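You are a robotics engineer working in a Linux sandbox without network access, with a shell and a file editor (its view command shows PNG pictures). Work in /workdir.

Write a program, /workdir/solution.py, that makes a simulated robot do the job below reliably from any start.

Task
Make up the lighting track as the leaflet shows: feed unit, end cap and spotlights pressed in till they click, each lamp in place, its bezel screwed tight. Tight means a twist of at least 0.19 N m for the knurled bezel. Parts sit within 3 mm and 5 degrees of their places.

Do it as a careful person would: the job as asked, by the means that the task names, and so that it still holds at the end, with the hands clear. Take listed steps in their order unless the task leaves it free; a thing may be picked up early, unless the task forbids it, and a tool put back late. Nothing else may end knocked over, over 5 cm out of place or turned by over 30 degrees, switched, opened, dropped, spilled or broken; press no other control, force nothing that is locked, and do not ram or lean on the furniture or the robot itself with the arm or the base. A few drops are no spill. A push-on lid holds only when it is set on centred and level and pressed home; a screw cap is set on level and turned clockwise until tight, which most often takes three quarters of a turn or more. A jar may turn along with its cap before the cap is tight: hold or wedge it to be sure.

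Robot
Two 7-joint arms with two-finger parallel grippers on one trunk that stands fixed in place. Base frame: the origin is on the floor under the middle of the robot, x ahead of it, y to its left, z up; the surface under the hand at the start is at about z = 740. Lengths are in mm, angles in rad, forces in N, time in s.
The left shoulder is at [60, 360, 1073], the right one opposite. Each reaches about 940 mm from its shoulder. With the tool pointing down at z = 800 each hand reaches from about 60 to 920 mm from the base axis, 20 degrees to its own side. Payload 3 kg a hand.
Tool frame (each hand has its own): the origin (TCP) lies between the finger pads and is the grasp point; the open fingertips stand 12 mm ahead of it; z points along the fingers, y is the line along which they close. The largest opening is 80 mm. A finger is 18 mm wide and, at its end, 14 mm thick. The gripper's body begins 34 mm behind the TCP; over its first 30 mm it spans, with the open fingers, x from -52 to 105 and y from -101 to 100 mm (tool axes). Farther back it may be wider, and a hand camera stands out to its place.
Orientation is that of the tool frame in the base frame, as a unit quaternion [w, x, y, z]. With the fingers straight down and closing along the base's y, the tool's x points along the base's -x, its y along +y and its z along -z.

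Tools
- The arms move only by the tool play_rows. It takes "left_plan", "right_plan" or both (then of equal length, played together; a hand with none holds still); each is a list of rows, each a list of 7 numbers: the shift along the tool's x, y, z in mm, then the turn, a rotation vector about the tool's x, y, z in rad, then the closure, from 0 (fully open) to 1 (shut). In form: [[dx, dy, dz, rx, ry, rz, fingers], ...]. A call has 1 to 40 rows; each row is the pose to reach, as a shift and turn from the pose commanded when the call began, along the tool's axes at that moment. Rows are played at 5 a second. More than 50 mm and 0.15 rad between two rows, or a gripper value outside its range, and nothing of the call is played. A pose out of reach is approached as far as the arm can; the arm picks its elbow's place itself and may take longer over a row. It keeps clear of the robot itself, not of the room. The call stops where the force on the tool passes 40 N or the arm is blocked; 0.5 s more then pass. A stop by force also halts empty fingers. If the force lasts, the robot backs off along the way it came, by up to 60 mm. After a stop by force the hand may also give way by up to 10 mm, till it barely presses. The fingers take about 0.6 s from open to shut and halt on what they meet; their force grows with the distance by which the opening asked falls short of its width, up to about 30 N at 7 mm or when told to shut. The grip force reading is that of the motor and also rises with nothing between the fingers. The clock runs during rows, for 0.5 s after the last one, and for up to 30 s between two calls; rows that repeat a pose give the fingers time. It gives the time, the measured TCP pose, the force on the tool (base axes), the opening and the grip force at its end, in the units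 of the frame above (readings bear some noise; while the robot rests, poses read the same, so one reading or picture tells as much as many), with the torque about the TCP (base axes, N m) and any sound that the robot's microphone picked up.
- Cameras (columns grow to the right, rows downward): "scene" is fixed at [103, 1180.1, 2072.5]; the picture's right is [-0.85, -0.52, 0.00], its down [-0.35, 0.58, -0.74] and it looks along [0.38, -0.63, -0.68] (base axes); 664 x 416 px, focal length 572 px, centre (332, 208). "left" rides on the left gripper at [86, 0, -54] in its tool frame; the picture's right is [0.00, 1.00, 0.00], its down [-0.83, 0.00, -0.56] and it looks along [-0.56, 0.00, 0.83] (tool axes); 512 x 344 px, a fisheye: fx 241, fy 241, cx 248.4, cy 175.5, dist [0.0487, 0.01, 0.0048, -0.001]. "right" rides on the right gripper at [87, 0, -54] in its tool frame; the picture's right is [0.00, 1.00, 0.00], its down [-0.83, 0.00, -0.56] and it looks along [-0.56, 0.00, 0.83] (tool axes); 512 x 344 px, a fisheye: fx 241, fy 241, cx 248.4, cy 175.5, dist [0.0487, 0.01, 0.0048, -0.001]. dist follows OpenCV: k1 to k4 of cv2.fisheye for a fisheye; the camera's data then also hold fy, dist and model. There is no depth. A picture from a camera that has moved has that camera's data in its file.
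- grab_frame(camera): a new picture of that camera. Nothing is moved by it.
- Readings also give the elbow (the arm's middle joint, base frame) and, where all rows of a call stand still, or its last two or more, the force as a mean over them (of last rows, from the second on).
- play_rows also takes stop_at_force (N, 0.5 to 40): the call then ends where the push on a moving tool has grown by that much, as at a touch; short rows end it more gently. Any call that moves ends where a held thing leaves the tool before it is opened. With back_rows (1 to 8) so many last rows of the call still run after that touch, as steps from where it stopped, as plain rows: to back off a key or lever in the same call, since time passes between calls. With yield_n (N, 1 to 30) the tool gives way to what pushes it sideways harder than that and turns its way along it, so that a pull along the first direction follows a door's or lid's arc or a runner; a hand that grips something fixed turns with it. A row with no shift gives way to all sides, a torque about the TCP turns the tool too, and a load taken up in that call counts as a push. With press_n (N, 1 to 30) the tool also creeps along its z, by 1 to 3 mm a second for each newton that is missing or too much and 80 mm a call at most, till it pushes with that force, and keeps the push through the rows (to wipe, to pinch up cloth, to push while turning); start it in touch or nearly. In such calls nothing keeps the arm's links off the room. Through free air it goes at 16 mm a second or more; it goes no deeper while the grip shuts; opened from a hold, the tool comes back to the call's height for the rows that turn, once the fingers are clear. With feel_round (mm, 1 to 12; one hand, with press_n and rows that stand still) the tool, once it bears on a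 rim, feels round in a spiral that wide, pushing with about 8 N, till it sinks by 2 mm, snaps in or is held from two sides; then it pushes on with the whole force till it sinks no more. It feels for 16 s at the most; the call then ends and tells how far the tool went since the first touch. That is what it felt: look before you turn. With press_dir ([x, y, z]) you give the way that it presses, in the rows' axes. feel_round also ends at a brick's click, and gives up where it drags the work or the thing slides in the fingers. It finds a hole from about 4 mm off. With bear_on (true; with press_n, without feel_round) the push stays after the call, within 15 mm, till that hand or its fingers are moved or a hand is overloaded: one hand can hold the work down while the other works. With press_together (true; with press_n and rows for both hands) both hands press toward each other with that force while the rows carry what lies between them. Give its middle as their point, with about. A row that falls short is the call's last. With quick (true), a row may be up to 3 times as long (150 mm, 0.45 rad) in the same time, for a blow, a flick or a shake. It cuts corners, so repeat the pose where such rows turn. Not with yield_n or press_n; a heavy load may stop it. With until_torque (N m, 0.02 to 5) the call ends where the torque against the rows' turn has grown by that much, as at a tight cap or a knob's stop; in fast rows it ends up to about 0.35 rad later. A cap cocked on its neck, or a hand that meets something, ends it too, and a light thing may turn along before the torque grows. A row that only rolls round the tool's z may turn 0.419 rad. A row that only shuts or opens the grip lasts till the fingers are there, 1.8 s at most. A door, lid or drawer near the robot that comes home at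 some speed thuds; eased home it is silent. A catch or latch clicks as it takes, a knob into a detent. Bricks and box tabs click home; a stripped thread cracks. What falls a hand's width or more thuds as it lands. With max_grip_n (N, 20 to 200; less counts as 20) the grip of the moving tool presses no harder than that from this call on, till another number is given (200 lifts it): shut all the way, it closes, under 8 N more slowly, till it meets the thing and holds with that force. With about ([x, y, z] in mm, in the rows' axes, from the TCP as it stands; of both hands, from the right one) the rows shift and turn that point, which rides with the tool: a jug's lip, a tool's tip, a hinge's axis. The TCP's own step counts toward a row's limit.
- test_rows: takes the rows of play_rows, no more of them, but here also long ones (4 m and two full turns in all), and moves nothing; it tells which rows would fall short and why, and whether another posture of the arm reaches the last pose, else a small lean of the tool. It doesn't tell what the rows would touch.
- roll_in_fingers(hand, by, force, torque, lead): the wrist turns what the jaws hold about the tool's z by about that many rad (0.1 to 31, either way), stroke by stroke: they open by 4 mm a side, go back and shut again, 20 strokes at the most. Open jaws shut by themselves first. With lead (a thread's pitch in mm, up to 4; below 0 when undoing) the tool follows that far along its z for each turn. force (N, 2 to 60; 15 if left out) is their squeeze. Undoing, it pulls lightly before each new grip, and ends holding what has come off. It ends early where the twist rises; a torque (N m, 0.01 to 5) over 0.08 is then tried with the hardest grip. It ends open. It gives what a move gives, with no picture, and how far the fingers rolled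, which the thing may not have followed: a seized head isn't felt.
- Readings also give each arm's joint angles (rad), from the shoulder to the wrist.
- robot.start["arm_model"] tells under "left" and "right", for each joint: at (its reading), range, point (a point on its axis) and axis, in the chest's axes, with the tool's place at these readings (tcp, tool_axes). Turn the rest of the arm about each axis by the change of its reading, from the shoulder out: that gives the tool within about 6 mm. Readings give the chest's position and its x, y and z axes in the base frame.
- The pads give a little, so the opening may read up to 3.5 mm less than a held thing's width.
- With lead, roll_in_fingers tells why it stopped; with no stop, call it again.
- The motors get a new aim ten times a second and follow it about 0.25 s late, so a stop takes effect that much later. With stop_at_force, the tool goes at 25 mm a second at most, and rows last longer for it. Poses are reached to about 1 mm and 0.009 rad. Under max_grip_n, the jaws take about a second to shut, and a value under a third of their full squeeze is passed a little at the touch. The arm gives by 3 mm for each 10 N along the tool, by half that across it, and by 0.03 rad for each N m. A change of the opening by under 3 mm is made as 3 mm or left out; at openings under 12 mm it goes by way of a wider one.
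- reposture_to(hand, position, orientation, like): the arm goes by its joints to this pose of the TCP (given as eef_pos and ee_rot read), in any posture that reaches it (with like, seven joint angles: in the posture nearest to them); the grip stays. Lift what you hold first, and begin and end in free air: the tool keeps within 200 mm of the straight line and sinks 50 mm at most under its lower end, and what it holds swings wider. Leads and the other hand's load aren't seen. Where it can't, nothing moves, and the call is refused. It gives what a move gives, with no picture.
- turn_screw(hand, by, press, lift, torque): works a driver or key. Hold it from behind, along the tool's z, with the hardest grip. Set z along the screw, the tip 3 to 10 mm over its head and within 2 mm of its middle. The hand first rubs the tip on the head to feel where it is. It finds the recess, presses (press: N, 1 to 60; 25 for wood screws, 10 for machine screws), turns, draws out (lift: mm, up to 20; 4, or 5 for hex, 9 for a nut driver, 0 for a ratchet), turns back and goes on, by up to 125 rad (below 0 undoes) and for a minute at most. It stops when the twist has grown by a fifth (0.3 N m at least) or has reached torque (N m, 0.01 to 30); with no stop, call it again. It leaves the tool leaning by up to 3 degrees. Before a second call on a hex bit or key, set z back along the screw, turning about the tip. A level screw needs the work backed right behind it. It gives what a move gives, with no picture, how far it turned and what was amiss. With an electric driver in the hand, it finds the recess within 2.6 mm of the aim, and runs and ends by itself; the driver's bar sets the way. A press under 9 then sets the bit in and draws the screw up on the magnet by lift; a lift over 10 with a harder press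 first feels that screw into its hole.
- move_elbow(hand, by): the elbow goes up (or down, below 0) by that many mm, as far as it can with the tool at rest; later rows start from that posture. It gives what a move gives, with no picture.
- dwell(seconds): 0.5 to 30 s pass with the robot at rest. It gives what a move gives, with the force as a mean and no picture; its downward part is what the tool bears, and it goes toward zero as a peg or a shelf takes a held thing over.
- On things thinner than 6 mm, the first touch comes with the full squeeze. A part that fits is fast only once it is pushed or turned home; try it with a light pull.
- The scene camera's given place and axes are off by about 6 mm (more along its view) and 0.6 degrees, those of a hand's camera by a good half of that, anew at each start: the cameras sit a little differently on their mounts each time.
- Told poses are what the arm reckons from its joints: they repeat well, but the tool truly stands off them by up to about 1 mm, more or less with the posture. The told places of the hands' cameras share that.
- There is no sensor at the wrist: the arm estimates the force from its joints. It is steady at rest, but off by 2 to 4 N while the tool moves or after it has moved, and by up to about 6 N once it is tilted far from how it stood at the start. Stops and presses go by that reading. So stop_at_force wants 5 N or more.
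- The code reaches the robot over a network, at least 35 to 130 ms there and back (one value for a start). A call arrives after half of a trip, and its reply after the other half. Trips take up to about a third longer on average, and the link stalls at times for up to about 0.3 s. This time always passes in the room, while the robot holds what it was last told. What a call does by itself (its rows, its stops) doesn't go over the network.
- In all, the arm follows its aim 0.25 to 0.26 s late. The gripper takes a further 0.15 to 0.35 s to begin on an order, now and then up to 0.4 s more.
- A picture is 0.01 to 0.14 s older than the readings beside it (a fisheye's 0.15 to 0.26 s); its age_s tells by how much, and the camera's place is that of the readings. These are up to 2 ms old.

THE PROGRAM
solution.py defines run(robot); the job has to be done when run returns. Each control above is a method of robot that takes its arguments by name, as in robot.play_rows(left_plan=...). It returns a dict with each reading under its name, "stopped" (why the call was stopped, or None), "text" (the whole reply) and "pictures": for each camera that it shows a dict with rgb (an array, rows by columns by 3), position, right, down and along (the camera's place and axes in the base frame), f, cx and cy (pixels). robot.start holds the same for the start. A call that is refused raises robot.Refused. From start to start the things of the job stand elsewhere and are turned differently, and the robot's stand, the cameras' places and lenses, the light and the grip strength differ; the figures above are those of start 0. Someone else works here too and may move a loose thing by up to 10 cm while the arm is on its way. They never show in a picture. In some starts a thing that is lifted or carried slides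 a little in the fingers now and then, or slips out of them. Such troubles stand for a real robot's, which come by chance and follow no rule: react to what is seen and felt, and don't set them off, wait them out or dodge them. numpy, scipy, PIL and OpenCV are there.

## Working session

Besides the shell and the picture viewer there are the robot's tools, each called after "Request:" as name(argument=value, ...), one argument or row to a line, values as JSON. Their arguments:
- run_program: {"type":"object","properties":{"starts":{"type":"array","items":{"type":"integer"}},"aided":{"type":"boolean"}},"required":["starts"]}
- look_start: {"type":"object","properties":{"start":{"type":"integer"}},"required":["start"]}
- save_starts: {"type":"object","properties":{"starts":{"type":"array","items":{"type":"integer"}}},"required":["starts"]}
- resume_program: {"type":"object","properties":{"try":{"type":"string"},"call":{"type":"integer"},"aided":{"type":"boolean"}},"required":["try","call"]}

Start 0 reads:
clock: 0.0
left_eef_pos: [650.1, 203.3, 1062.5]
left_ee_rot: [0.0, 0.001, 1.0, 0.0]
left_wrist_force: [0.0, 0.0, 0.0]
left_moment: [0.0, 0.0, 0.0]
left_gripper_width: 80.0
left_grasp_force: 0.0
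left_joint angles: [0.185, 0.195, 0.08, 1.838, -0.017, 1.11, 0.271]
left_elbow: [199.0, 326.9, 1366.9]
right_eef_pos: [598.8, -339.5, 1067.6]
right_ee_rot: [0.0, 0.001, 1.0, 0.0]
right_wrist_force: [0.0, 0.0, 0.0]
right_moment: [0.0, 0.0, 0.0]
right_gripper_width: 80.0
right_grasp_force: 0.1
right_joint angles: [0.059, -0.021, -0.021, 2.103, -0.002, 1.058, 0.04]
right_elbow: [135.9, -357.2, 1390.9]
chest position: [-0.0, -0.0, 1072.9]
chest axes: [[1.0, -0.0002, 0.0], [0.0002, 1.0, 0.0], [0.0, 0.0, 1.0]]
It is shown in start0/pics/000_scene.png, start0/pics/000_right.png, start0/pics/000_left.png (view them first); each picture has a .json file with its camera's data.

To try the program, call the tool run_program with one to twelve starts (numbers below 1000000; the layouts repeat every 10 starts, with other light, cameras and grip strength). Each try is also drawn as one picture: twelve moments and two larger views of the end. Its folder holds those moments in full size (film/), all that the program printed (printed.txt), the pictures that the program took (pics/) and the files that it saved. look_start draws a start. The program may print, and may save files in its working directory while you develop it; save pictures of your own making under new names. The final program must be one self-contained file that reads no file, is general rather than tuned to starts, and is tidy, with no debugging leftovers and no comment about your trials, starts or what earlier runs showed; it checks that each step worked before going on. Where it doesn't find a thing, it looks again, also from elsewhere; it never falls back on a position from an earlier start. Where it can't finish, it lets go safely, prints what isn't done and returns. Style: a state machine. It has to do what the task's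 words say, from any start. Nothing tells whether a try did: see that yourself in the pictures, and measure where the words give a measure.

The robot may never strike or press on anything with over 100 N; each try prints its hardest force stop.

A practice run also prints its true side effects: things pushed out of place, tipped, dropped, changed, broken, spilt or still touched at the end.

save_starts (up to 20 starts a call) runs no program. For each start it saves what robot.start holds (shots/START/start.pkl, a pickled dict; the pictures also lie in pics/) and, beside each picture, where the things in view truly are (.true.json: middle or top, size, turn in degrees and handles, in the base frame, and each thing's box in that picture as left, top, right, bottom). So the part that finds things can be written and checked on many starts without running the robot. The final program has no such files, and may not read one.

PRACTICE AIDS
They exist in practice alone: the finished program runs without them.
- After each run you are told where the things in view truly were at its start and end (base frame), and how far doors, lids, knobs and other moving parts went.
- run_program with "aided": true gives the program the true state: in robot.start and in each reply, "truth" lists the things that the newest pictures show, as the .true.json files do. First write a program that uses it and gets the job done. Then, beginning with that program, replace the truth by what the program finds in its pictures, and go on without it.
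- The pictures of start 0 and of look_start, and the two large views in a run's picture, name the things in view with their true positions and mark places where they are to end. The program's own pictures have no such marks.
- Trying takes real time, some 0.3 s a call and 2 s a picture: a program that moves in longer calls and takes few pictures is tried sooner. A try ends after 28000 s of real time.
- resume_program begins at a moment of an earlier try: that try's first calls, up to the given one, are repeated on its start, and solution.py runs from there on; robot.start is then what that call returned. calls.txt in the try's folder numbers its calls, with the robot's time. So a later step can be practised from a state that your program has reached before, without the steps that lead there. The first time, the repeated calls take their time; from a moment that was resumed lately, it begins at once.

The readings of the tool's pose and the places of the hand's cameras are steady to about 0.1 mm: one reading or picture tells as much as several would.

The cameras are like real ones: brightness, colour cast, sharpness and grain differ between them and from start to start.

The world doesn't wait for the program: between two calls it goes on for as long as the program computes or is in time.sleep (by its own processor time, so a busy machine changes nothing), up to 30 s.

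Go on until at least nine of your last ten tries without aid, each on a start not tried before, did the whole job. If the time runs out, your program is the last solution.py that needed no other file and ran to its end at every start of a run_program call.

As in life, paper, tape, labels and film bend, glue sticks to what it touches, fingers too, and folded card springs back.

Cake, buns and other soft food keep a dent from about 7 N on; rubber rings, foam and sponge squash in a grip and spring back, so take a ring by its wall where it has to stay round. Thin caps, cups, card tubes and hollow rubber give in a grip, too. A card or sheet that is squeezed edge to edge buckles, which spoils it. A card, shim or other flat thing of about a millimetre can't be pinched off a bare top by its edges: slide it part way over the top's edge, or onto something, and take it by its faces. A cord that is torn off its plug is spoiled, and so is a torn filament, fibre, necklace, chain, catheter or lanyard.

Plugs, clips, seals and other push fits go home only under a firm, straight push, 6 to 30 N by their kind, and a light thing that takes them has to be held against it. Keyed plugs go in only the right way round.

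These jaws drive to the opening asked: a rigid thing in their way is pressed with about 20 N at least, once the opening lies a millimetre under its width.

```bash
cd /workdir; ls -laR . | head -50; cat start0/pics/*.json; nproc; free -g; python3 -V
```

```text
.:
total 16
drwxr-xr-x  4 agent agent 4096 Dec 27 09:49 .
drwxr-xr-x 22 root  root  4096 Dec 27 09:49 ..
drwxr-xr-x  2 agent agent 4096 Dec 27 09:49 pics
drwxr-xr-x  3 agent agent 4096 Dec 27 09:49 start0

./pics:
total 8
drwxr-xr-x 2 agent agent 4096 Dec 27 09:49 .
drwxr-xr-x 4 agent agent 4096 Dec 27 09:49 ..

./start0:
total 12
drwxr-xr-x 3 agent agent 4096 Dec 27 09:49 .
drwxr-xr-x 4 agent agent 4096 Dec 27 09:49 ..
drwxr-xr-x 2 agent agent 4096 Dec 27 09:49 pics

./start0/pics:
total 976
drwxr-xr-x 2 agent agent   4096 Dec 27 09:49 .
drwxr-xr-x 3 agent agent   4096 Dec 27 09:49 ..
-rw-r--r-- 1 agent agent    266 Jan  1  1970 000_left.json
-rw-r--r-- 1 agent agent 238049 Jan  1  1970 000_left.png
-rw-r--r-- 1 agent agent    269 Jan  1  1970 000_right.json
-rw-r--r-- 1 agent agent 279320 Jan  1  1970 000_right.png
-rw-r--r-- 1 agent agent    198 Jan  1  1970 000_scene.json
-rw-r--r-- 1 agent agent 450694 Jan  1  1970 000_scene.png
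{"position": [564.0, 203.7, 1116.3], "right": [0.0029, 1.0, 0.0001], "down": [0.8273, -0.0024, 0.5618], "along": [0.5618, -0.0015, -0.8273], "f": 241.0, "cx": 248.4, "cy": 175.5, "fy": 241.0, "dist": [0.0487, 0.01, 0.0048, -0.001], "model": "fisheye", "age_s": 0.26}{"position": [511.8, -338.4, 1121.5], "right": [0.0024, 1.0, -0.0003], "down": [0.8264, -0.0018, 0.5632], "along": [0.5632, -0.0016, -0.8264], "f": 241.0, "cx": 248.4, "cy": 175.5, "fy": 241.0, "dist": [0.0487, 0.01, 0.0048, -0.001], "model": "fisheye", "age_s": 0.247}{"position": [103.0, 1180.1, 2072.5], "right": [-0.8524, -0.5229, 0.0], "down": [-0.3544, 0.5778, -0.7352], "along": [0.3844, -0.6267, -0.6779], "f": 571.5, "cx": 332.0, "cy": 208.0, "age_s": 0.051}2
               total        used        free      shared  buff/cache   available
Mem:               3           0           3           0           0           3
Swap:              0           0           0
Python 3.13.15
```

View /workdir/start0/pics/000_scene.png

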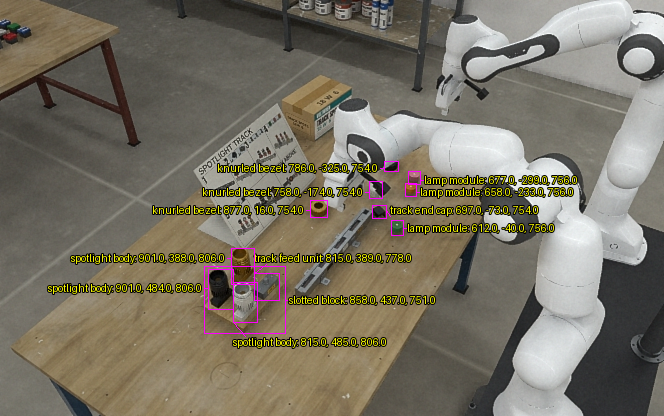

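View /workdir/start0/pics/000_left.png

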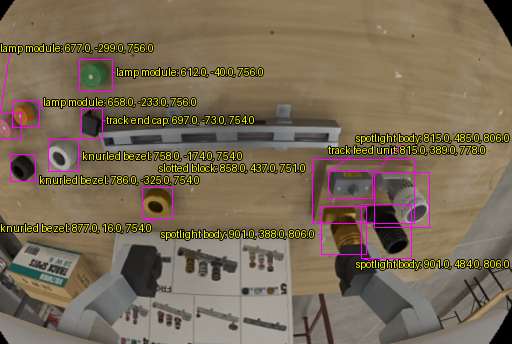

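View /workdir/start0/pics/000_right.png

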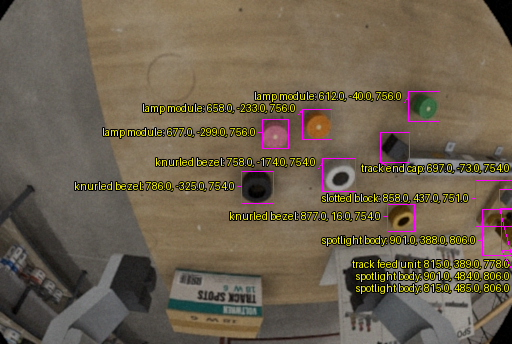

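Request:
save_starts(
  starts=[0,1,2,3,4,5,6,7,8,9,10,11,12,13,14,15,16,17,18,19],
)

```text
shots/0: start.pkl, pics/000_scene.true.json, pics/000_right.true.json, pics/000_left.true.json
shots/1: start.pkl, pics/000_scene.true.json, pics/000_right.true.json, pics/000_left.true.json
shots/2: start.pkl, pics/000_scene.true.json, pics/000_right.true.json, pics/000_left.true.json
shots/3: start.pkl, pics/000_scene.true.json, pics/000_right.true.json, pics/000_left.true.json
shots/4: start.pkl, pics/000_scene.true.json, pics/000_right.true.json, pics/000_left.true.json
shots/5: start.pkl, pics/000_scene.true.json, pics/000_right.true.json, pics/000_left.true.json
shots/6: start.pkl, pics/000_scene.true.json, pics/000_right.true.json, pics/000_left.true.json
shots/7: start.pkl, pics/000_scene.true.json, pics/000_right.true.json, pics/000_left.true.json
shots/8: start.pkl, pics/000_scene.true.json, pics/000_right.true.json, pics/000_left.true.json
shots/9: start.pkl, pics/000_scene.true.json, pics/000_right.true.json, pics/000_left.true.json
shots/10: start.pkl, pics/000_scene.true.json, pics/000_right.true.json, pics/000_left.true.json
shots/11: start.pkl, pics/000_scene.true.json, pics/000_right.true.json, pics/000_left.true.json
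shots/12: start.pkl, pics/000_scene.true.json, pics/000_right.true.json, pics/000_left.true.json
shots/13: start.pkl, pics/000_scene.true.json, pics/000_right.true.json, pics/000_left.true.json
shots/14: start.pkl, pics/000_scene.true.json, pics/000_right.true.json, pics/000_left.true.json
shots/15: start.pkl, pics/000_scene.true.json, pics/000_right.true.json, pics/000_left.true.json
shots/16: start.pkl, pics/000_scene.true.json, pics/000_right.true.json, pics/000_left.true.json
shots/17: start.pkl, pics/000_scene.true.json, pics/000_right.true.json, pics/000_left.true.json
shots/18: start.pkl, pics/000_scene.true.json, pics/000_right.true.json, pics/000_left.true.json
shots/19: start.pkl, pics/000_scene.true.json, pics/000_right.true.json, pics/000_left.true.json
```

Request:
look_start(
  start=1,
)

```text
clock: 0.0
left_eef_pos: [551.7, 158.8, 1066.4]
left_ee_rot: [0.0, 0.001, 1.0, 0.0]
left_wrist_force: [0.0, 0.0, 0.0]
left_moment: [0.0, 0.0, 0.0]
left_gripper_width: 80.1
left_grasp_force: 0.0
left_joint angles: [0.298, -0.044, 0.089, 2.133, 0.003, 1.052, 0.382]
left_elbow: [122.7, 333.0, 1391.9]
right_eef_pos: [450.2, -321.2, 1062.4]
right_ee_rot: [0.0, 0.0, 1.0, 0.0]
right_wrist_force: [0.0, 0.0, 0.0]
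right_moment: [0.0, 0.0, 0.0]
right_gripper_width: 80.1
right_grasp_force: 0.0
right_joint angles: [0.012, -0.469, 0.082, 2.567, 0.044, 1.042, 0.065]
right_elbow: [-9.9, -354.1, 1392.0]
chest position: [-0.1, -0.0, 1073.1]
chest axes: [[1.0, -0.0002, 0.0], [0.0002, 1.0, 0.0], [0.0, 0.0, 1.0]]
pictures: runs/002_start1/pics/000_scene.png, runs/002_start1/pics/000_right.png, runs/002_start1/pics/000_left.png
```

```bash
cd /workdir; ls -R shots/0 runs; for c in scene left right; do cat shots/0/pics/000_$c.true.json; echo; done; python3 -c "
import pickle
d=pickle.load(open('shots/0/start.pkl','rb'))
for k,v in d.items():
    if k=='pictures':
        for c,p in v.items(): print(c,{a:(b if a!='rgb' else b.shape) for a,b in p.items()})
    else: print(k,repr(v))
"; pip list 2>/dev/null
```

```text
runs:
002_start1

runs/002_start1:
pics

runs/002_start1/pics:
000_left.json
000_left.png
000_right.json
000_right.png
000_scene.json
000_scene.png

shots/0:
pics
start.pkl

shots/0/pics:
000_left.json
000_left.png
000_left.true.json
000_right.json
000_right.png
000_right.true.json
000_scene.json
000_scene.png
000_scene.true.json
{"time_s": 0.0, "things": [{"name": "lamp module", "centre": [658.0, -233.0, 756.0], "size": [38.0, 38.0, 32.0], "yaw": -94.0, "tilt": 0, "foot_top_z": [740.0, 772.0], "box": [405, 183, 416, 196]}, {"name": "lamp module", "centre": [677.0, -299.0, 756.0], "size": [38.0, 38.0, 32.0], "yaw": -120.0, "tilt": 0, "foot_top_z": [740.0, 772.0], "box": [408, 171, 420, 184]}, {"name": "lamp module", "centre": [612.0, -40.0, 756.0], "size": [38.0, 38.0, 32.0], "yaw": -120.0, "tilt": 0, "foot_top_z": [740.0, 772.0], "box": [391, 220, 403, 235]}, {"name": "track feed unit", "centre": [815.0, 389.0, 778.0], "size": [74.0, 36.0, 64.0], "yaw": -90.0, "tilt": 0, "foot_top_z":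 [746.0, 810.0], "box": [254, 273, 279, 300]}, {"name": "track end cap", "centre": [697.0, -73.0, 754.0], "size": [31.0, 36.0, 28.0], "yaw": -115.0, "tilt": 0, "foot_top_z": [740.0, 768.0], "box": [372, 205, 386, 218]}, {"name": "spotlight body", "centre": [901.0, 484.0, 806.0], "size": [66.0, 52.0, 120.0], "yaw": -90.0, "tilt": 0, "foot_top_z": [746.0, 866.0], "box": [208, 269, 233, 309]}, {"name": "knurled bezel", "centre": [786.0, -325.0, 754.0], "size": [56.0, 56.0, 29.0], "yaw": -93.0, "tilt": 0, "foot_top_z": [740.0, 769.0], "box": [384, 161, 398, 171]}, {"name": "spotlight body", "centre": [815.0, 485.0, 806.0], "size": [66.0, 52.0, 120.0], "yaw": -90.0, "tilt": 0, "foot_top_z": [746.0, 866.0], "box": [233, 282, 257, 322]}, {"name": "knurled bezel", "centre": [758.0, -174.0, 754.0], "size": [56.0, 56.0, 29.0], "yaw": -96.0, "tilt": 0, "foot_top_z": [740.0, 769.0], "box": [369, 181, 382, 198]}, {"name": "spotlight body", "centre": [901.0, 388.0, 806.0], "size": [66.0, 52.0, 120.0], "yaw": -90.0, "tilt": 0, "foot_top_z": [746.0, 866.0], "box": [231, 248, 254, 284]}, {"name": "knurled bezel", "centre": [877.0, 16.0, 754.0], "size": [56.0, 56.0, 29.0], "yaw": -73.0, "tilt": 0, "foot_top_z": [740.0, 769.0], "box": [310, 200, 327, 217]}, {"name": "slotted block", "centre": [858.0, 437.0, 751.0], "size": [190.0, 144.0, 22.0], "yaw": -90.0, "tilt": 0, "foot_top_z": [740.0, 762.0], "box": [204, 266, 285, 333]}]}
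{"time_s": 0.0, "things": [{"name": "lamp module", "centre": [658.0, -233.0, 756.0], "size": [38.0, 38.0, 32.0], "yaw": -94.0, "tilt": 0, "foot_top_z": [740.0, 772.0], "box": [12, 100, 39, 127]}, {"name": "lamp module", "centre": [677.0, -299.0, 756.0], "size": [38.0, 38.0, 32.0], "yaw": -120.0, "tilt": 0, "foot_top_z": [740.0, 772.0], "box": [-3, 112, 21, 138]}, {"name": "lamp module", "centre": [612.0, -40.0, 756.0], "size": [38.0, 38.0, 32.0], "yaw": -120.0, "tilt": 0, "foot_top_z": [740.0, 772.0], "box": [79, 59, 112, 91]}, {"name": "track feed unit", "centre": [815.0, 389.0, 778.0], "size": [74.0, 36.0, 64.0], "yaw": -90.0, "tilt": 0, "foot_top_z": [746.0, 810.0], "box": [328, 171, 372, 198]}, {"name": "track end cap", "centre": [697.0, -73.0, 754.0], "size": [31.0, 36.0, 28.0], "yaw": -115.0, "tilt": 0, "foot_top_z": [740.0, 768.0], "box": [81, 108, 102, 138]}, {"name": "spotlight body", "centre": [901.0, 484.0, 806.0], "size": [66.0, 52.0, 120.0], "yaw": -90.0, "tilt": 0, "foot_top_z": [746.0, 866.0], "box": [361, 204, 411, 258]}, {"name": "knurled bezel", "centre": [786.0, -325.0, 754.0], "size": [56.0, 56.0, 29.0], "yaw": -93.0, "tilt": 0, "foot_top_z": [740.0, 769.0], "box": [10, 154, 35, 181]}, {"name": "spotlight body", "centre": [815.0, 485.0, 806.0], "size": [66.0, 52.0, 120.0], "yaw": -90.0, "tilt": 0, "foot_top_z": [746.0, 866.0], "box": [374, 172, 429, 227]}, {"name": "knurled bezel", "centre": [758.0, -174.0, 754.0], "size": [56.0, 56.0, 29.0], "yaw": -96.0, "tilt": 0, "foot_top_z": [740.0, 769.0], "box": [48, 139, 78, 171]}, {"name": "spotlight body", "centre": [901.0, 388.0, 806.0], "size": [66.0, 52.0, 120.0], "yaw": -90.0, "tilt": 0, "foot_top_z": [746.0, 866.0], "box": [321, 206, 366, 254]}, {"name": "knurled bezel", "centre": [877.0, 16.0, 754.0],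 "size": [56.0, 56.0, 29.0], "yaw": -73.0, "tilt": 0, "foot_top_z": [740.0, 769.0], "box": [142, 187, 172, 218]}, {"name": "slotted block", "centre": [858.0, 437.0, 751.0], "size": [190.0, 144.0, 22.0], "yaw": -90.0, "tilt": 0, "foot_top_z": [740.0, 762.0], "box": [312, 159, 414, 223]}]}
{"time_s": 0.0, "things": [{"name": "lamp module", "centre": [658.0, -233.0, 756.0], "size": [38.0, 38.0, 32.0], "yaw": -94.0, "tilt": 0, "foot_top_z": [740.0, 772.0], "box": [302, 109, 331, 139]}, {"name": "lamp module", "centre": [677.0, -299.0, 756.0], "size": [38.0, 38.0, 32.0], "yaw": -120.0, "tilt": 0, "foot_top_z": [740.0, 772.0], "box": [262, 119, 288, 148]}, {"name": "lamp module", "centre": [612.0, -40.0, 756.0], "size": [38.0, 38.0, 32.0], "yaw": -120.0, "tilt": 0, "foot_top_z": [740.0, 772.0], "box": [408, 91, 439, 121]}, {"name": "track feed unit", "centre": [815.0, 389.0, 778.0], "size": [74.0, 36.0, 64.0], "yaw": -90.0, "tilt": 0, "foot_top_z": [746.0, 810.0], "box": [499, 189, 525, 208]}, {"name": "track end cap", "centre": [697.0, -73.0, 754.0], "size": [31.0, 36.0, 28.0], "yaw": -115.0, "tilt": 0, "foot_top_z": [740.0, 768.0], "box": [380, 132, 409, 162]}, {"name": "spotlight body", "centre": [901.0, 484.0, 806.0], "size": [66.0, 52.0, 120.0], "yaw": -90.0, "tilt": 0, "foot_top_z": [746.0, 866.0], "box": [501, 208, 540, 250]}, {"name": "knurled bezel", "centre": [786.0, -325.0, 754.0], "size": [56.0, 56.0, 29.0], "yaw": -93.0, "tilt": 0, "foot_top_z": [740.0, 769.0], "box": [241, 171, 273, 203]}, {"name": "spotlight body", "centre": [815.0, 485.0, 806.0], "size": [66.0, 52.0, 120.0], "yaw": -90.0, "tilt": 0, "foot_top_z": [746.0, 866.0], "box": [519, 188, 545, 227]}, {"name": "knurled bezel", "centre": [758.0, -174.0, 754.0], "size": [56.0, 56.0, 29.0], "yaw": -96.0, "tilt":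 0, "foot_top_z": [740.0, 769.0], "box": [322, 158, 355, 191]}, {"name": "spotlight body", "centre": [901.0, 388.0, 806.0], "size": [66.0, 52.0, 120.0], "yaw": -90.0, "tilt": 0, "foot_top_z": [746.0, 866.0], "box": [482, 209, 525, 255]}, {"name": "knurled bezel", "centre": [877.0, 16.0, 754.0], "size": [56.0, 56.0, 29.0], "yaw": -73.0, "tilt": 0, "foot_top_z": [740.0, 769.0], "box": [387, 204, 414, 231]}, {"name": "slotted block", "centre": [858.0, 437.0, 751.0], "size": [190.0, 144.0, 22.0], "yaw": -90.0, "tilt": 0, "foot_top_z": [740.0, 762.0], "box": [475, 180, 536, 226]}]}
stopped None
text 'clock: 0.0\nleft_eef_pos: [650.1, 203.3, 1062.5]\nleft_ee_rot: [0.0, 0.001, 1.0, 0.0]\nleft_wrist_force: [0.0, 0.0, 0.0]\nleft_moment: [0.0, 0.0, 0.0]\nleft_gripper_width: 80.0\nleft_grasp_force: 0.0\nleft_joint angles: [0.185, 0.195, 0.08, 1.838, -0.017, 1.11, 0.271]\nleft_elbow: [199.0, 326.9, 1366.9]\nright_eef_pos: [598.8, -339.5, 1067.6]\nright_ee_rot: [0.0, 0.001, 1.0, 0.0]\nright_wrist_force: [0.0, 0.0, 0.0]\nright_moment: [0.0, 0.0, 0.0]\nright_gripper_width: 80.0\nright_grasp_force: 0.1\nright_joint angles: [0.059, -0.021, -0.021, 2.103, -0.002, 1.058, 0.04]\nright_elbow: [135.9, -357.2, 1390.9]\nchest position: [-0.0, -0.0, 1072.9]\nchest axes: [[1.0, -0.0002, 0.0], [0.0002, 1.0, 0.0], [0.0, 0.0, 1.0]]'
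clock 0.0
left_eef_pos [650.1, 203.3, 1062.5]
left_ee_rot [0.0, 0.001, 1.0, 0.0]
left_wrist_force [0.0, 0.0, 0.0]
left_moment [0.0, 0.0, 0.0]
left_gripper_width 80.0
left_grasp_force 0.0
left_joint angles [0.185, 0.195, 0.08, 1.838, -0.017, 1.11, 0.271]
left_elbow [199.0, 326.9, 1366.9]
right_eef_pos [598.8, -339.5, 1067.6]
right_ee_rot [0.0, 0.001, 1.0, 0.0]
right_wrist_force [0.0, 0.0, 0.0]
right_moment [0.0, 0.0, 0.0]
right_gripper_width 80.0
right_grasp_force 0.1
right_joint angles [0.059, -0.021, -0.021, 2.103, -0.002, 1.058, 0.04]
right_elbow [135.9, -357.2, 1390.9]
chest position [-0.0, -0.0, 1072.9]
chest axes [[1.0, -0.0002, 0.0], [0.0002, 1.0, 0.0], [0.0, 0.0, 1.0]]
scene {'position': array([ 103. , 1180.1, 2072.5]), 'right': array([-0.8524, -0.5229,  0.    ]), 'down': array([-0.3544,  0.5778, -0.7352]), 'along': array([ 0.3844, -0.6267, -0.6779]), 'f': 571.5, 'cx': 332.0, 'cy': 208.0, 'age_s': 0.051, 'rgb': (416, 664, 3)}
right {'position': array([ 511.8, -338.4, 1121.5]), 'right': array([ 2.4e-03,  1.0e+00, -3.0e-04]), 'down': array([ 0.8264, -0.0018,  0.5632]), 'along': array([ 0.5632, -0.0016, -0.8264]), 'f': 241.0, 'cx': 248.4, 'cy': 175.5, 'fy': 241.0, 'dist': array([ 0.0487,  0.01  ,  0.0048, -0.001 ]), 'model': 'fisheye', 'age_s': 0.247, 'rgb': (344, 512, 3)}
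left {'position': array([ 564. ,  203.7, 1116.3]), 'right': array([2.9e-03, 1.0e+00, 1.0e-04]), 'down': array([ 0.8273, -0.0024,  0.5618]), 'along': array([ 0.5618, -0.0015, -0.8273]), 'f': 241.0, 'cx': 248.4, 'cy': 175.5, 'fy': 241.0, 'dist': array([ 0.0487,  0.01  ,  0.0048, -0.001 ]), 'model': 'fisheye', 'age_s': 0.26, 'rgb': (344, 512, 3)}
arm_model {'left': {'at': [0.185, 0.19565, 0.08011, 1.83783, -0.01728, 1.10951, 0.26983], 'range': [[-2.86234, 2.86234], [-1.72788, 1.72788], [-2.86234, 2.86234], [0.10472, 3.03687], [-2.86234, 2.86234], [-0.57596, 3.12414], [-3.64774, 2.07694]], 'point': [[60.0, 360.0, 0.0], [60.0, 360.0, 0.0], [120.4, 348.7, 310.0], [198.4, 327.4, 294.0], [565.4, 226.8, 196.7], [565.4, 226.8, 196.7], [650.1, 203.2, 89.6]], 'axis': [[0.0, 0.0, -1.0], [0.1839, 0.9829, 0.0], [-0.191, 0.0357, -0.9809], [0.2605, 0.9654, -0.0155], [-0.8625, 0.2399, 0.4457], [0.2679, 0.9634, -0.0001], [0.0006, -0.0001, 1.0]], 'slides': [False, False, False, False, False, False, False], 'tcp': [650.1, 203.2, -10.4], 'tool_axes': [[-1.0, 0.0014, 0.0006], [0.0014, 1.0, 0.0001], [-0.0006, 0.0001, -1.0]]}, 'right': {'at': [0.05864, -0.02059, -0.02025, 2.1033, -0.00105, 1.05819, 0.03962], 'range': [[-2.86234, 2.86234], [-1.72788, 1.72788], [-2.86234, 2.86234], [0.10472, 3.03687], [-2.86234, 2.86234], [-0.57596, 3.12414], [-3.64774, 2.07694]], 'point': [[60.0, -360.0, 0.0], [60.0, -360.0, 0.0], [53.5, -360.4, 315.9], [135.9, -357.2, 317.6], [510.8, -342.7, 201.5], [510.8, -342.7, 201.5], [598.9, -339.3, 94.5]], 'axis': [[0.0, 0.0, 1.0], [-0.0586, 0.9983, 0.0], [-0.0205, -0.0012, 0.9998], [-0.0385, 0.9993, 0.0004], [0.8712, 0.0338, -0.4898], [-0.039, 0.9992, -0.0004], [0.0008, -0.0004, -1.0]], 'slides': [False, False, False, False, False, False, False], 'tcp': [598.9, -339.4, -5.5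], 'tool_axes': [[-1.0, 0.0007, -0.0008], [0.0007, 1.0, -0.0004], [0.0008, -0.0004, -1.0]]}}
```

```bash
cd /workdir; mkdir -p dev v; cat > dev/mont.py <<'E'
import sys,cv2,numpy as np
def mont(paths,out,cols=2,scale=1.0,crop=None):
    ims=[]
    for p in paths:
        im=cv2.imread(p) if isinstance(p,str) else p
        if crop: im=im[crop[1]:crop[3],crop[0]:crop[2]]
        if scale!=1: im=cv2.resize(im,None,fx=scale,fy=scale,interpolation=cv2.INTER_CUBIC if scale>1 else cv2.INTER_AREA)
        ims.append(im)
    h=max(i.shape[0] for i in ims);w=max(i.shape[1] for i in ims)
    rows=(len(ims)+cols-1)//cols
    M=np.zeros((rows*h,cols*w,3),np.uint8)
    for k,i in enumerate(ims):
        M[k//cols*h:k//cols*h+i.shape[0],k%cols*w:k%cols*w+i.shape[1]]=i
    cv2.imwrite(out,M)
if __name__=='__main__':
    out=sys.argv[1];cols=int(sys.argv[2]);scale=float(sys.argv[3])
    crop=None if sys.argv[4]=='-' else [int(x) for x in sys.argv[4].split(',')]
    mont(sys.argv[5:],out,cols,scale,crop)
E
python3 dev/mont.py v/a.png 3 1 - shots/{1,2,3,4,5,6,7,8,9}/pics/000_scene.png
python3 dev/mont.py v/b.png 1 4 150,80,450,340 shots/0/pics/000_scene.png
python3 - <<'E'
import json
for s in range(12):
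    seen={}
    for c in ['scene','left','right']:
        for t in json.load(open(f'/workdir/shots/{s}/pics/000_{c}.true.json'))['things']:
            seen[(t['name'],tuple(t['centre']))]=t
    print('---',s)
    for k,t in sorted(seen.items()): print(t['name'],t['centre'],t['size'],t['yaw'],t['foot_top_z'],{a:b for a,b in t.items() if a not in('name','centre','size','yaw','tilt','foot_top_z','box')} or '')
E
```

```text
--- 0
knurled bezel [758.0, -174.0, 754.0] [56.0, 56.0, 29.0] -96.0 [740.0, 769.0] 
knurled bezel [786.0, -325.0, 754.0] [56.0, 56.0, 29.0] -93.0 [740.0, 769.0] 
knurled bezel [877.0, 16.0, 754.0] [56.0, 56.0, 29.0] -73.0 [740.0, 769.0] 
lamp module [612.0, -40.0, 756.0] [38.0, 38.0, 32.0] -120.0 [740.0, 772.0] 
lamp module [658.0, -233.0, 756.0] [38.0, 38.0, 32.0] -94.0 [740.0, 772.0] 
lamp module [677.0, -299.0, 756.0] [38.0, 38.0, 32.0] -120.0 [740.0, 772.0] 
slotted block [858.0, 437.0, 751.0] [190.0, 144.0, 22.0] -90.0 [740.0, 762.0] 
spotlight body [815.0, 485.0, 806.0] [66.0, 52.0, 120.0] -90.0 [746.0, 866.0] 
spotlight body [901.0, 388.0, 806.0] [66.0, 52.0, 120.0] -90.0 [746.0, 866.0] 
spotlight body [901.0, 484.0, 806.0] [66.0, 52.0, 120.0] -90.0 [746.0, 866.0] 
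track end cap [697.0, -73.0, 754.0] [31.0, 36.0, 28.0] -115.0 [740.0, 768.0] 
track feed unit [815.0, 389.0, 778.0] [74.0, 36.0, 64.0] -90.0 [746.0, 810.0] 
--- 1
knurled bezel [703.0, -146.0, 754.0] [56.0, 56.0, 29.0] -74.0 [740.0, 769.0] 
knurled bezel [728.0, -318.0, 754.0] [56.0, 56.0, 29.0] -88.0 [740.0, 769.0] 
knurled bezel [808.0, -136.0, 754.0] [56.0, 56.0, 29.0] -75.0 [740.0, 769.0] 
lamp module [594.0, -140.0, 756.0] [38.0, 38.0, 32.0] -64.0 [740.0, 772.0] 
lamp module [675.0, -68.0, 756.0] [38.0, 38.0, 32.0] -63.0 [740.0, 772.0] 
lamp module [701.0, -229.0, 756.0] [38.0, 38.0, 32.0] -83.0 [740.0, 772.0] 
spotlight body [651.0, 532.0, 806.0] [66.0, 52.0, 120.0] -70.0 [746.0, 866.0] 
spotlight body [731.0, 562.0, 806.0] [66.0, 52.0, 120.0] -70.0 [746.0, 866.0] 
spotlight body [765.0, 472.0, 806.0] [66.0, 52.0, 120.0] -70.0 [746.0, 866.0] 
track end cap [841.0, -5.0, 754.0] [31.0, 36.0, 28.0] -113.0 [740.0, 768.0] 
track feed unit [684.0, 442.0, 778.0] [74.0, 36.0, 64.0] -70.0 [746.0, 810.0] 
--- 2
knurled bezel [801.0, -80.0, 754.0] [56.0, 56.0, 29.0] -90.0 [740.0, 769.0] 
knurled bezel [807.0, -197.0, 754.0] [56.0, 56.0, 29.0] -107.0 [740.0, 769.0] 
knurled bezel [818.0, -285.0, 754.0] [56.0, 56.0, 29.0] -116.0 [740.0, 769.0] 
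lamp module [599.0, -76.0, 756.0] [38.0, 38.0, 32.0] -105.0 [740.0, 772.0] 
lamp module [661.0, -252.0, 756.0] [38.0, 38.0, 32.0] -56.0 [740.0, 772.0] 
lamp module [700.0, -109.0, 756.0] [38.0, 38.0, 32.0] -71.0 [740.0, 772.0] 
slotted block [811.0, 480.0, 751.0] [190.0, 144.0, 22.0] -120.0 [740.0, 762.0] 
spotlight body [798.0, 543.0, 806.0] [66.0, 52.0, 120.0] -120.0 [746.0, 866.0] 
spotlight body [824.0, 417.0, 806.0] [66.0, 52.0, 120.0] -120.0 [746.0, 866.0] 
spotlight body [872.0, 500.0, 806.0] [66.0, 52.0, 120.0] -120.0 [746.0, 866.0] 
track end cap [808.0, 42.0, 754.0] [31.0, 36.0, 28.0] -103.0 [740.0, 768.0] 
track feed unit [750.0, 460.0, 778.0] [74.0, 36.0, 64.0] -120.0 [746.0, 810.0] 
--- 3
knurled bezel [803.0, -100.0, 754.0] [56.0, 56.0, 29.0] -59.0 [740.0, 769.0] 
knurled bezel [808.0, -204.0, 754.0] [56.0, 56.0, 29.0] -79.0 [740.0, 769.0] 
knurled bezel [817.0, -5.0, 754.0] [56.0, 56.0, 29.0] -88.0 [740.0, 769.0] 
lamp module [647.0, -26.0, 756.0] [38.0, 38.0, 32.0] -82.0 [740.0, 772.0] 
lamp module [667.0, -141.0, 756.0] [38.0, 38.0, 32.0] -62.0 [740.0, 772.0] 
lamp module [725.0, -48.0, 756.0] [38.0, 38.0, 32.0] -76.0 [740.0, 772.0] 
spotlight body [623.0, 605.0, 806.0] [66.0, 52.0, 120.0] -53.0 [746.0, 866.0] 
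spotlight body [692.0, 657.0, 806.0] [66.0, 52.0, 120.0] -53.0 [746.0, 866.0] 
spotlight body [750.0, 580.0, 806.0] [66.0, 52.0, 120.0] -53.0 [746.0, 866.0] 
track end cap [809.0, 129.0, 754.0] [31.0, 36.0, 28.0] -83.0 [740.0, 768.0] 
track feed unit [681.0, 528.0, 778.0] [74.0, 36.0, 64.0] -53.0 [746.0, 810.0] 
--- 4
knurled bezel [773.0, -267.0, 754.0] [56.0, 56.0, 29.0] -91.0 [740.0, 769.0] 
knurled bezel [805.0, -181.0, 754.0] [56.0, 56.0, 29.0] -94.0 [740.0, 769.0] 
knurled bezel [809.0, -102.0, 754.0] [56.0, 56.0, 29.0] -103.0 [740.0, 769.0] 
lamp module [615.0, -78.0, 756.0] [38.0, 38.0, 32.0] -121.0 [740.0, 772.0] 
lamp module [651.0, -289.0, 756.0] [38.0, 38.0, 32.0] -58.0 [740.0, 772.0] 
lamp module [713.0, -145.0, 756.0] [38.0, 38.0, 32.0] -112.0 [740.0, 772.0] 
leaflet [1021.0, 65.0, 873.0] [420.0, 193.0, 265.0] -109.0 [740.0, 1005.0] 
slotted block [803.0, 468.0, 751.0] [190.0, 144.0, 22.0] -119.0 [740.0, 762.0] 
spotlight body [789.0, 531.0, 806.0] [66.0, 52.0, 120.0] -119.0 [746.0, 866.0] 
spotlight body [817.0, 405.0, 806.0] [66.0, 52.0, 120.0] -119.0 [746.0, 866.0] 
spotlight body [864.0, 488.0, 806.0] [66.0, 52.0, 120.0] -119.0 [746.0, 866.0] 
track end cap [671.0, -2.0, 754.0] [31.0, 36.0, 28.0] -87.0 [740.0, 768.0] 
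track feed unit [742.0, 447.0, 778.0] [74.0, 36.0, 64.0] -119.0 [746.0, 810.0] 
--- 5
knurled bezel [804.0, -186.0, 754.0] [56.0, 56.0, 29.0] -97.0 [740.0, 769.0] 
knurled bezel [815.0, -87.0, 754.0] [56.0, 56.0, 29.0] -70.0 [740.0, 769.0] 
knurled bezel [840.0, -265.0, 754.0] [56.0, 56.0, 29.0] -87.0 [740.0, 769.0] 
lamp module [623.0, -106.0, 756.0] [38.0, 38.0, 32.0] -127.0 [740.0, 772.0] 
lamp module [666.0, -199.0, 756.0] [38.0, 38.0, 32.0] -71.0 [740.0, 772.0] 
lamp module [731.0, -236.0, 756.0] [38.0, 38.0, 32.0] -101.0 [740.0, 772.0] 
spotlight body [642.0, 568.0, 806.0] [66.0, 52.0, 120.0] -106.0 [746.0, 866.0] 
spotlight body [698.0, 452.0, 806.0] [66.0, 52.0, 120.0] -106.0 [746.0, 866.0] 
spotlight body [724.0, 545.0, 806.0] [66.0, 52.0, 120.0] -106.0 [746.0, 866.0] 
track end cap [814.0, 90.0, 754.0] [31.0, 36.0, 28.0] -82.0 [740.0, 768.0] 
track feed unit [616.0, 476.0, 778.0] [74.0, 36.0, 64.0] -106.0 [746.0, 810.0] 
--- 6
knurled bezel [743.0, -12.0, 754.0] [56.0, 56.0, 29.0] -58.0 [740.0, 769.0] 
knurled bezel [802.0, -107.0, 754.0] [56.0, 56.0, 29.0] -107.0 [740.0, 769.0] 
knurled bezel [904.0, 196.0, 754.0] [56.0, 56.0, 29.0] -115.0 [740.0, 769.0] 
lamp module [586.0, 95.0, 756.0] [38.0, 38.0, 32.0] -86.0 [740.0, 772.0] 
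lamp module [645.0, 10.0, 756.0] [38.0, 38.0, 32.0] -118.0 [740.0, 772.0] 
lamp module [666.0, -77.0, 756.0] [38.0, 38.0, 32.0] -74.0 [740.0, 772.0] 
slotted block [630.0, 614.0, 751.0] [190.0, 144.0, 22.0] -123.0 [740.0, 762.0] 
spotlight body [620.0, 677.0, 806.0] [66.0, 52.0, 120.0] -123.0 [746.0, 866.0] 
spotlight body [639.0, 550.0, 806.0] [66.0, 52.0, 120.0] -123.0 [746.0, 866.0] 
spotlight body [692.0, 630.0, 806.0] [66.0, 52.0, 120.0] -123.0 [746.0, 866.0] 
track end cap [676.0, 127.0, 754.0] [31.0, 36.0, 28.0] -68.0 [740.0, 768.0] 
track feed unit [567.0, 597.0, 778.0] [74.0, 36.0, 64.0] -123.0 [746.0, 810.0] 
--- 7
knurled bezel [757.0, -213.0, 754.0] [56.0, 56.0, 29.0] -71.0 [740.0, 769.0] 
knurled bezel [767.0, -91.0, 754.0] [56.0, 56.0, 29.0] -78.0 [740.0, 769.0] 
knurled bezel [799.0, -312.0, 754.0] [56.0, 56.0, 29.0] -71.0 [740.0, 769.0] 
lamp module [601.0, -281.0, 756.0] [38.0, 38.0, 32.0] -68.0 [740.0, 772.0] 
lamp module [607.0, -138.0, 756.0] [38.0, 38.0, 32.0] -53.0 [740.0, 772.0] 
lamp module [681.0, -122.0, 756.0] [38.0, 38.0, 32.0] -66.0 [740.0, 772.0] 
spotlight body [847.0, 526.0, 806.0] [66.0, 52.0, 120.0] -105.0 [746.0, 866.0] 
spotlight body [905.0, 410.0, 806.0] [66.0, 52.0, 120.0] -105.0 [746.0, 866.0] 
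spotlight body [930.0, 503.0, 806.0] [66.0, 52.0, 120.0] -105.0 [746.0, 866.0] 
track end cap [823.0, 5.0, 754.0] [31.0, 36.0, 28.0] -103.0 [740.0, 768.0] 
track feed unit [822.0, 433.0, 778.0] [74.0, 36.0, 64.0] -105.0 [746.0, 810.0] 
--- 8
knurled bezel [794.0, -100.0, 754.0] [56.0, 56.0, 29.0] -64.0 [740.0, 769.0] 
knurled bezel [798.0, -221.0, 754.0] [56.0, 56.0, 29.0] -85.0 [740.0, 769.0] 
knurled bezel [911.0, -151.0, 754.0] [56.0, 56.0, 29.0] -127.0 [740.0, 769.0] 
lamp module [610.0, -134.0, 756.0] [38.0, 38.0, 32.0] -73.0 [740.0, 772.0] 
lamp module [658.0, -278.0, 756.0] [38.0, 38.0, 32.0] -70.0 [740.0, 772.0] 
lamp module [685.0, -201.0, 756.0] [38.0, 38.0, 32.0] -66.0 [740.0, 772.0] 
slotted block [784.0, 441.0, 751.0] [190.0, 144.0, 22.0] -111.0 [740.0, 762.0] 
spotlight body [761.0, 501.0, 806.0] [66.0, 52.0, 120.0] -111.0 [746.0, 866.0] 
spotlight body [807.0, 380.0, 806.0] [66.0, 52.0, 120.0] -111.0 [746.0, 866.0] 
spotlight body [842.0, 470.0, 806.0] [66.0, 52.0, 120.0] -111.0 [746.0, 866.0] 
track end cap [830.0, 89.0, 754.0] [31.0, 36.0, 28.0] -115.0 [740.0, 768.0] 
track feed unit [727.0, 411.0, 778.0] [74.0, 36.0, 64.0] -111.0 [746.0, 810.0] 
--- 9
knurled bezel [767.0, -237.0, 754.0] [56.0, 56.0, 29.0] -88.0 [740.0, 769.0] 
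knurled bezel [776.0, -128.0, 754.0] [56.0, 56.0, 29.0] -90.0 [740.0, 769.0] 
knurled bezel [881.0, -234.0, 754.0] [56.0, 56.0, 29.0] -115.0 [740.0, 769.0] 
lamp module [586.0, -102.0, 756.0] [38.0, 38.0, 32.0] -76.0 [740.0, 772.0] 
lamp module [614.0, -170.0, 756.0] [38.0, 38.0, 32.0] -80.0 [740.0, 772.0] 
lamp module [694.0, -201.0, 756.0] [38.0, 38.0, 32.0] -115.0 [740.0, 772.0] 
spotlight body [770.0, 419.0, 806.0] [66.0, 52.0, 120.0] -59.0 [746.0, 866.0] 
spotlight body [844.0, 463.0, 806.0] [66.0, 52.0, 120.0] -59.0 [746.0, 866.0] 
spotlight body [893.0, 380.0, 806.0] [66.0, 52.0, 120.0] -59.0 [746.0, 866.0] 
track end cap [819.0, 120.0, 754.0] [31.0, 36.0, 28.0] -109.0 [740.0, 768.0] 
track feed unit [819.0, 336.0, 778.0] [74.0, 36.0, 64.0] -59.0 [746.0, 810.0] 
--- 10
knurled bezel [758.0, -174.0, 754.0] [56.0, 56.0, 29.0] -96.0 [740.0, 769.0] 
knurled bezel [786.0, -325.0, 754.0] [56.0, 56.0, 29.0] -93.0 [740.0, 769.0] 
knurled bezel [877.0, 16.0, 754.0] [56.0, 56.0, 29.0] -73.0 [740.0, 769.0] 
lamp module [612.0, -39.0, 756.0] [38.0, 38.0, 32.0] -120.0 [740.0, 772.0] 
lamp module [658.0, -232.0, 756.0] [38.0, 38.0, 32.0] -94.0 [740.0, 772.0] 
lamp module [677.0, -299.0, 756.0] [38.0, 38.0, 32.0] -120.0 [740.0, 772.0] 
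spotlight body [815.0, 485.0, 806.0] [66.0, 52.0, 120.0] -90.0 [746.0, 866.0] 
spotlight body [901.0, 389.0, 806.0] [66.0, 52.0, 120.0] -90.0 [746.0, 866.0] 
spotlight body [901.0, 485.0, 806.0] [66.0, 52.0, 120.0] -90.0 [746.0, 866.0] 
track end cap [697.0, -73.0, 754.0] [31.0, 36.0, 28.0] -115.0 [740.0, 768.0] 
track feed unit [815.0, 389.0, 778.0] [74.0, 36.0, 64.0] -90.0 [746.0, 810.0] 
--- 11
knurled bezel [703.0, -146.0, 754.0] [56.0, 56.0, 29.0] -74.0 [740.0, 769.0] 
knurled bezel [728.0, -318.0, 754.0] [56.0, 56.0, 29.0] -88.0 [740.0, 769.0] 
knurled bezel [808.0, -136.0, 754.0] [56.0, 56.0, 29.0] -75.0 [740.0, 769.0] 
lamp module [594.0, -140.0, 756.0] [38.0, 38.0, 32.0] -64.0 [740.0, 772.0] 
lamp module [675.0, -68.0, 756.0] [38.0, 38.0, 32.0] -63.0 [740.0, 772.0] 
lamp module [701.0, -229.0, 756.0] [38.0, 38.0, 32.0] -83.0 [740.0, 772.0] 
slotted block [708.0, 502.0, 751.0] [190.0, 144.0, 22.0] -70.0 [740.0, 762.0] 
spotlight body [651.0, 532.0, 806.0] [66.0, 52.0, 120.0] -70.0 [746.0, 866.0] 
spotlight body [731.0, 562.0, 806.0] [66.0, 52.0, 120.0] -70.0 [746.0, 866.0] 
spotlight body [765.0, 472.0, 806.0] [66.0, 52.0, 120.0] -70.0 [746.0, 866.0] 
track end cap [841.0, -5.0, 754.0] [31.0, 36.0, 28.0] -113.0 [740.0, 768.0] 
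track feed unit [684.0, 442.0, 778.0] [74.0, 36.0, 64.0] -70.0 [746.0, 810.0] 
```

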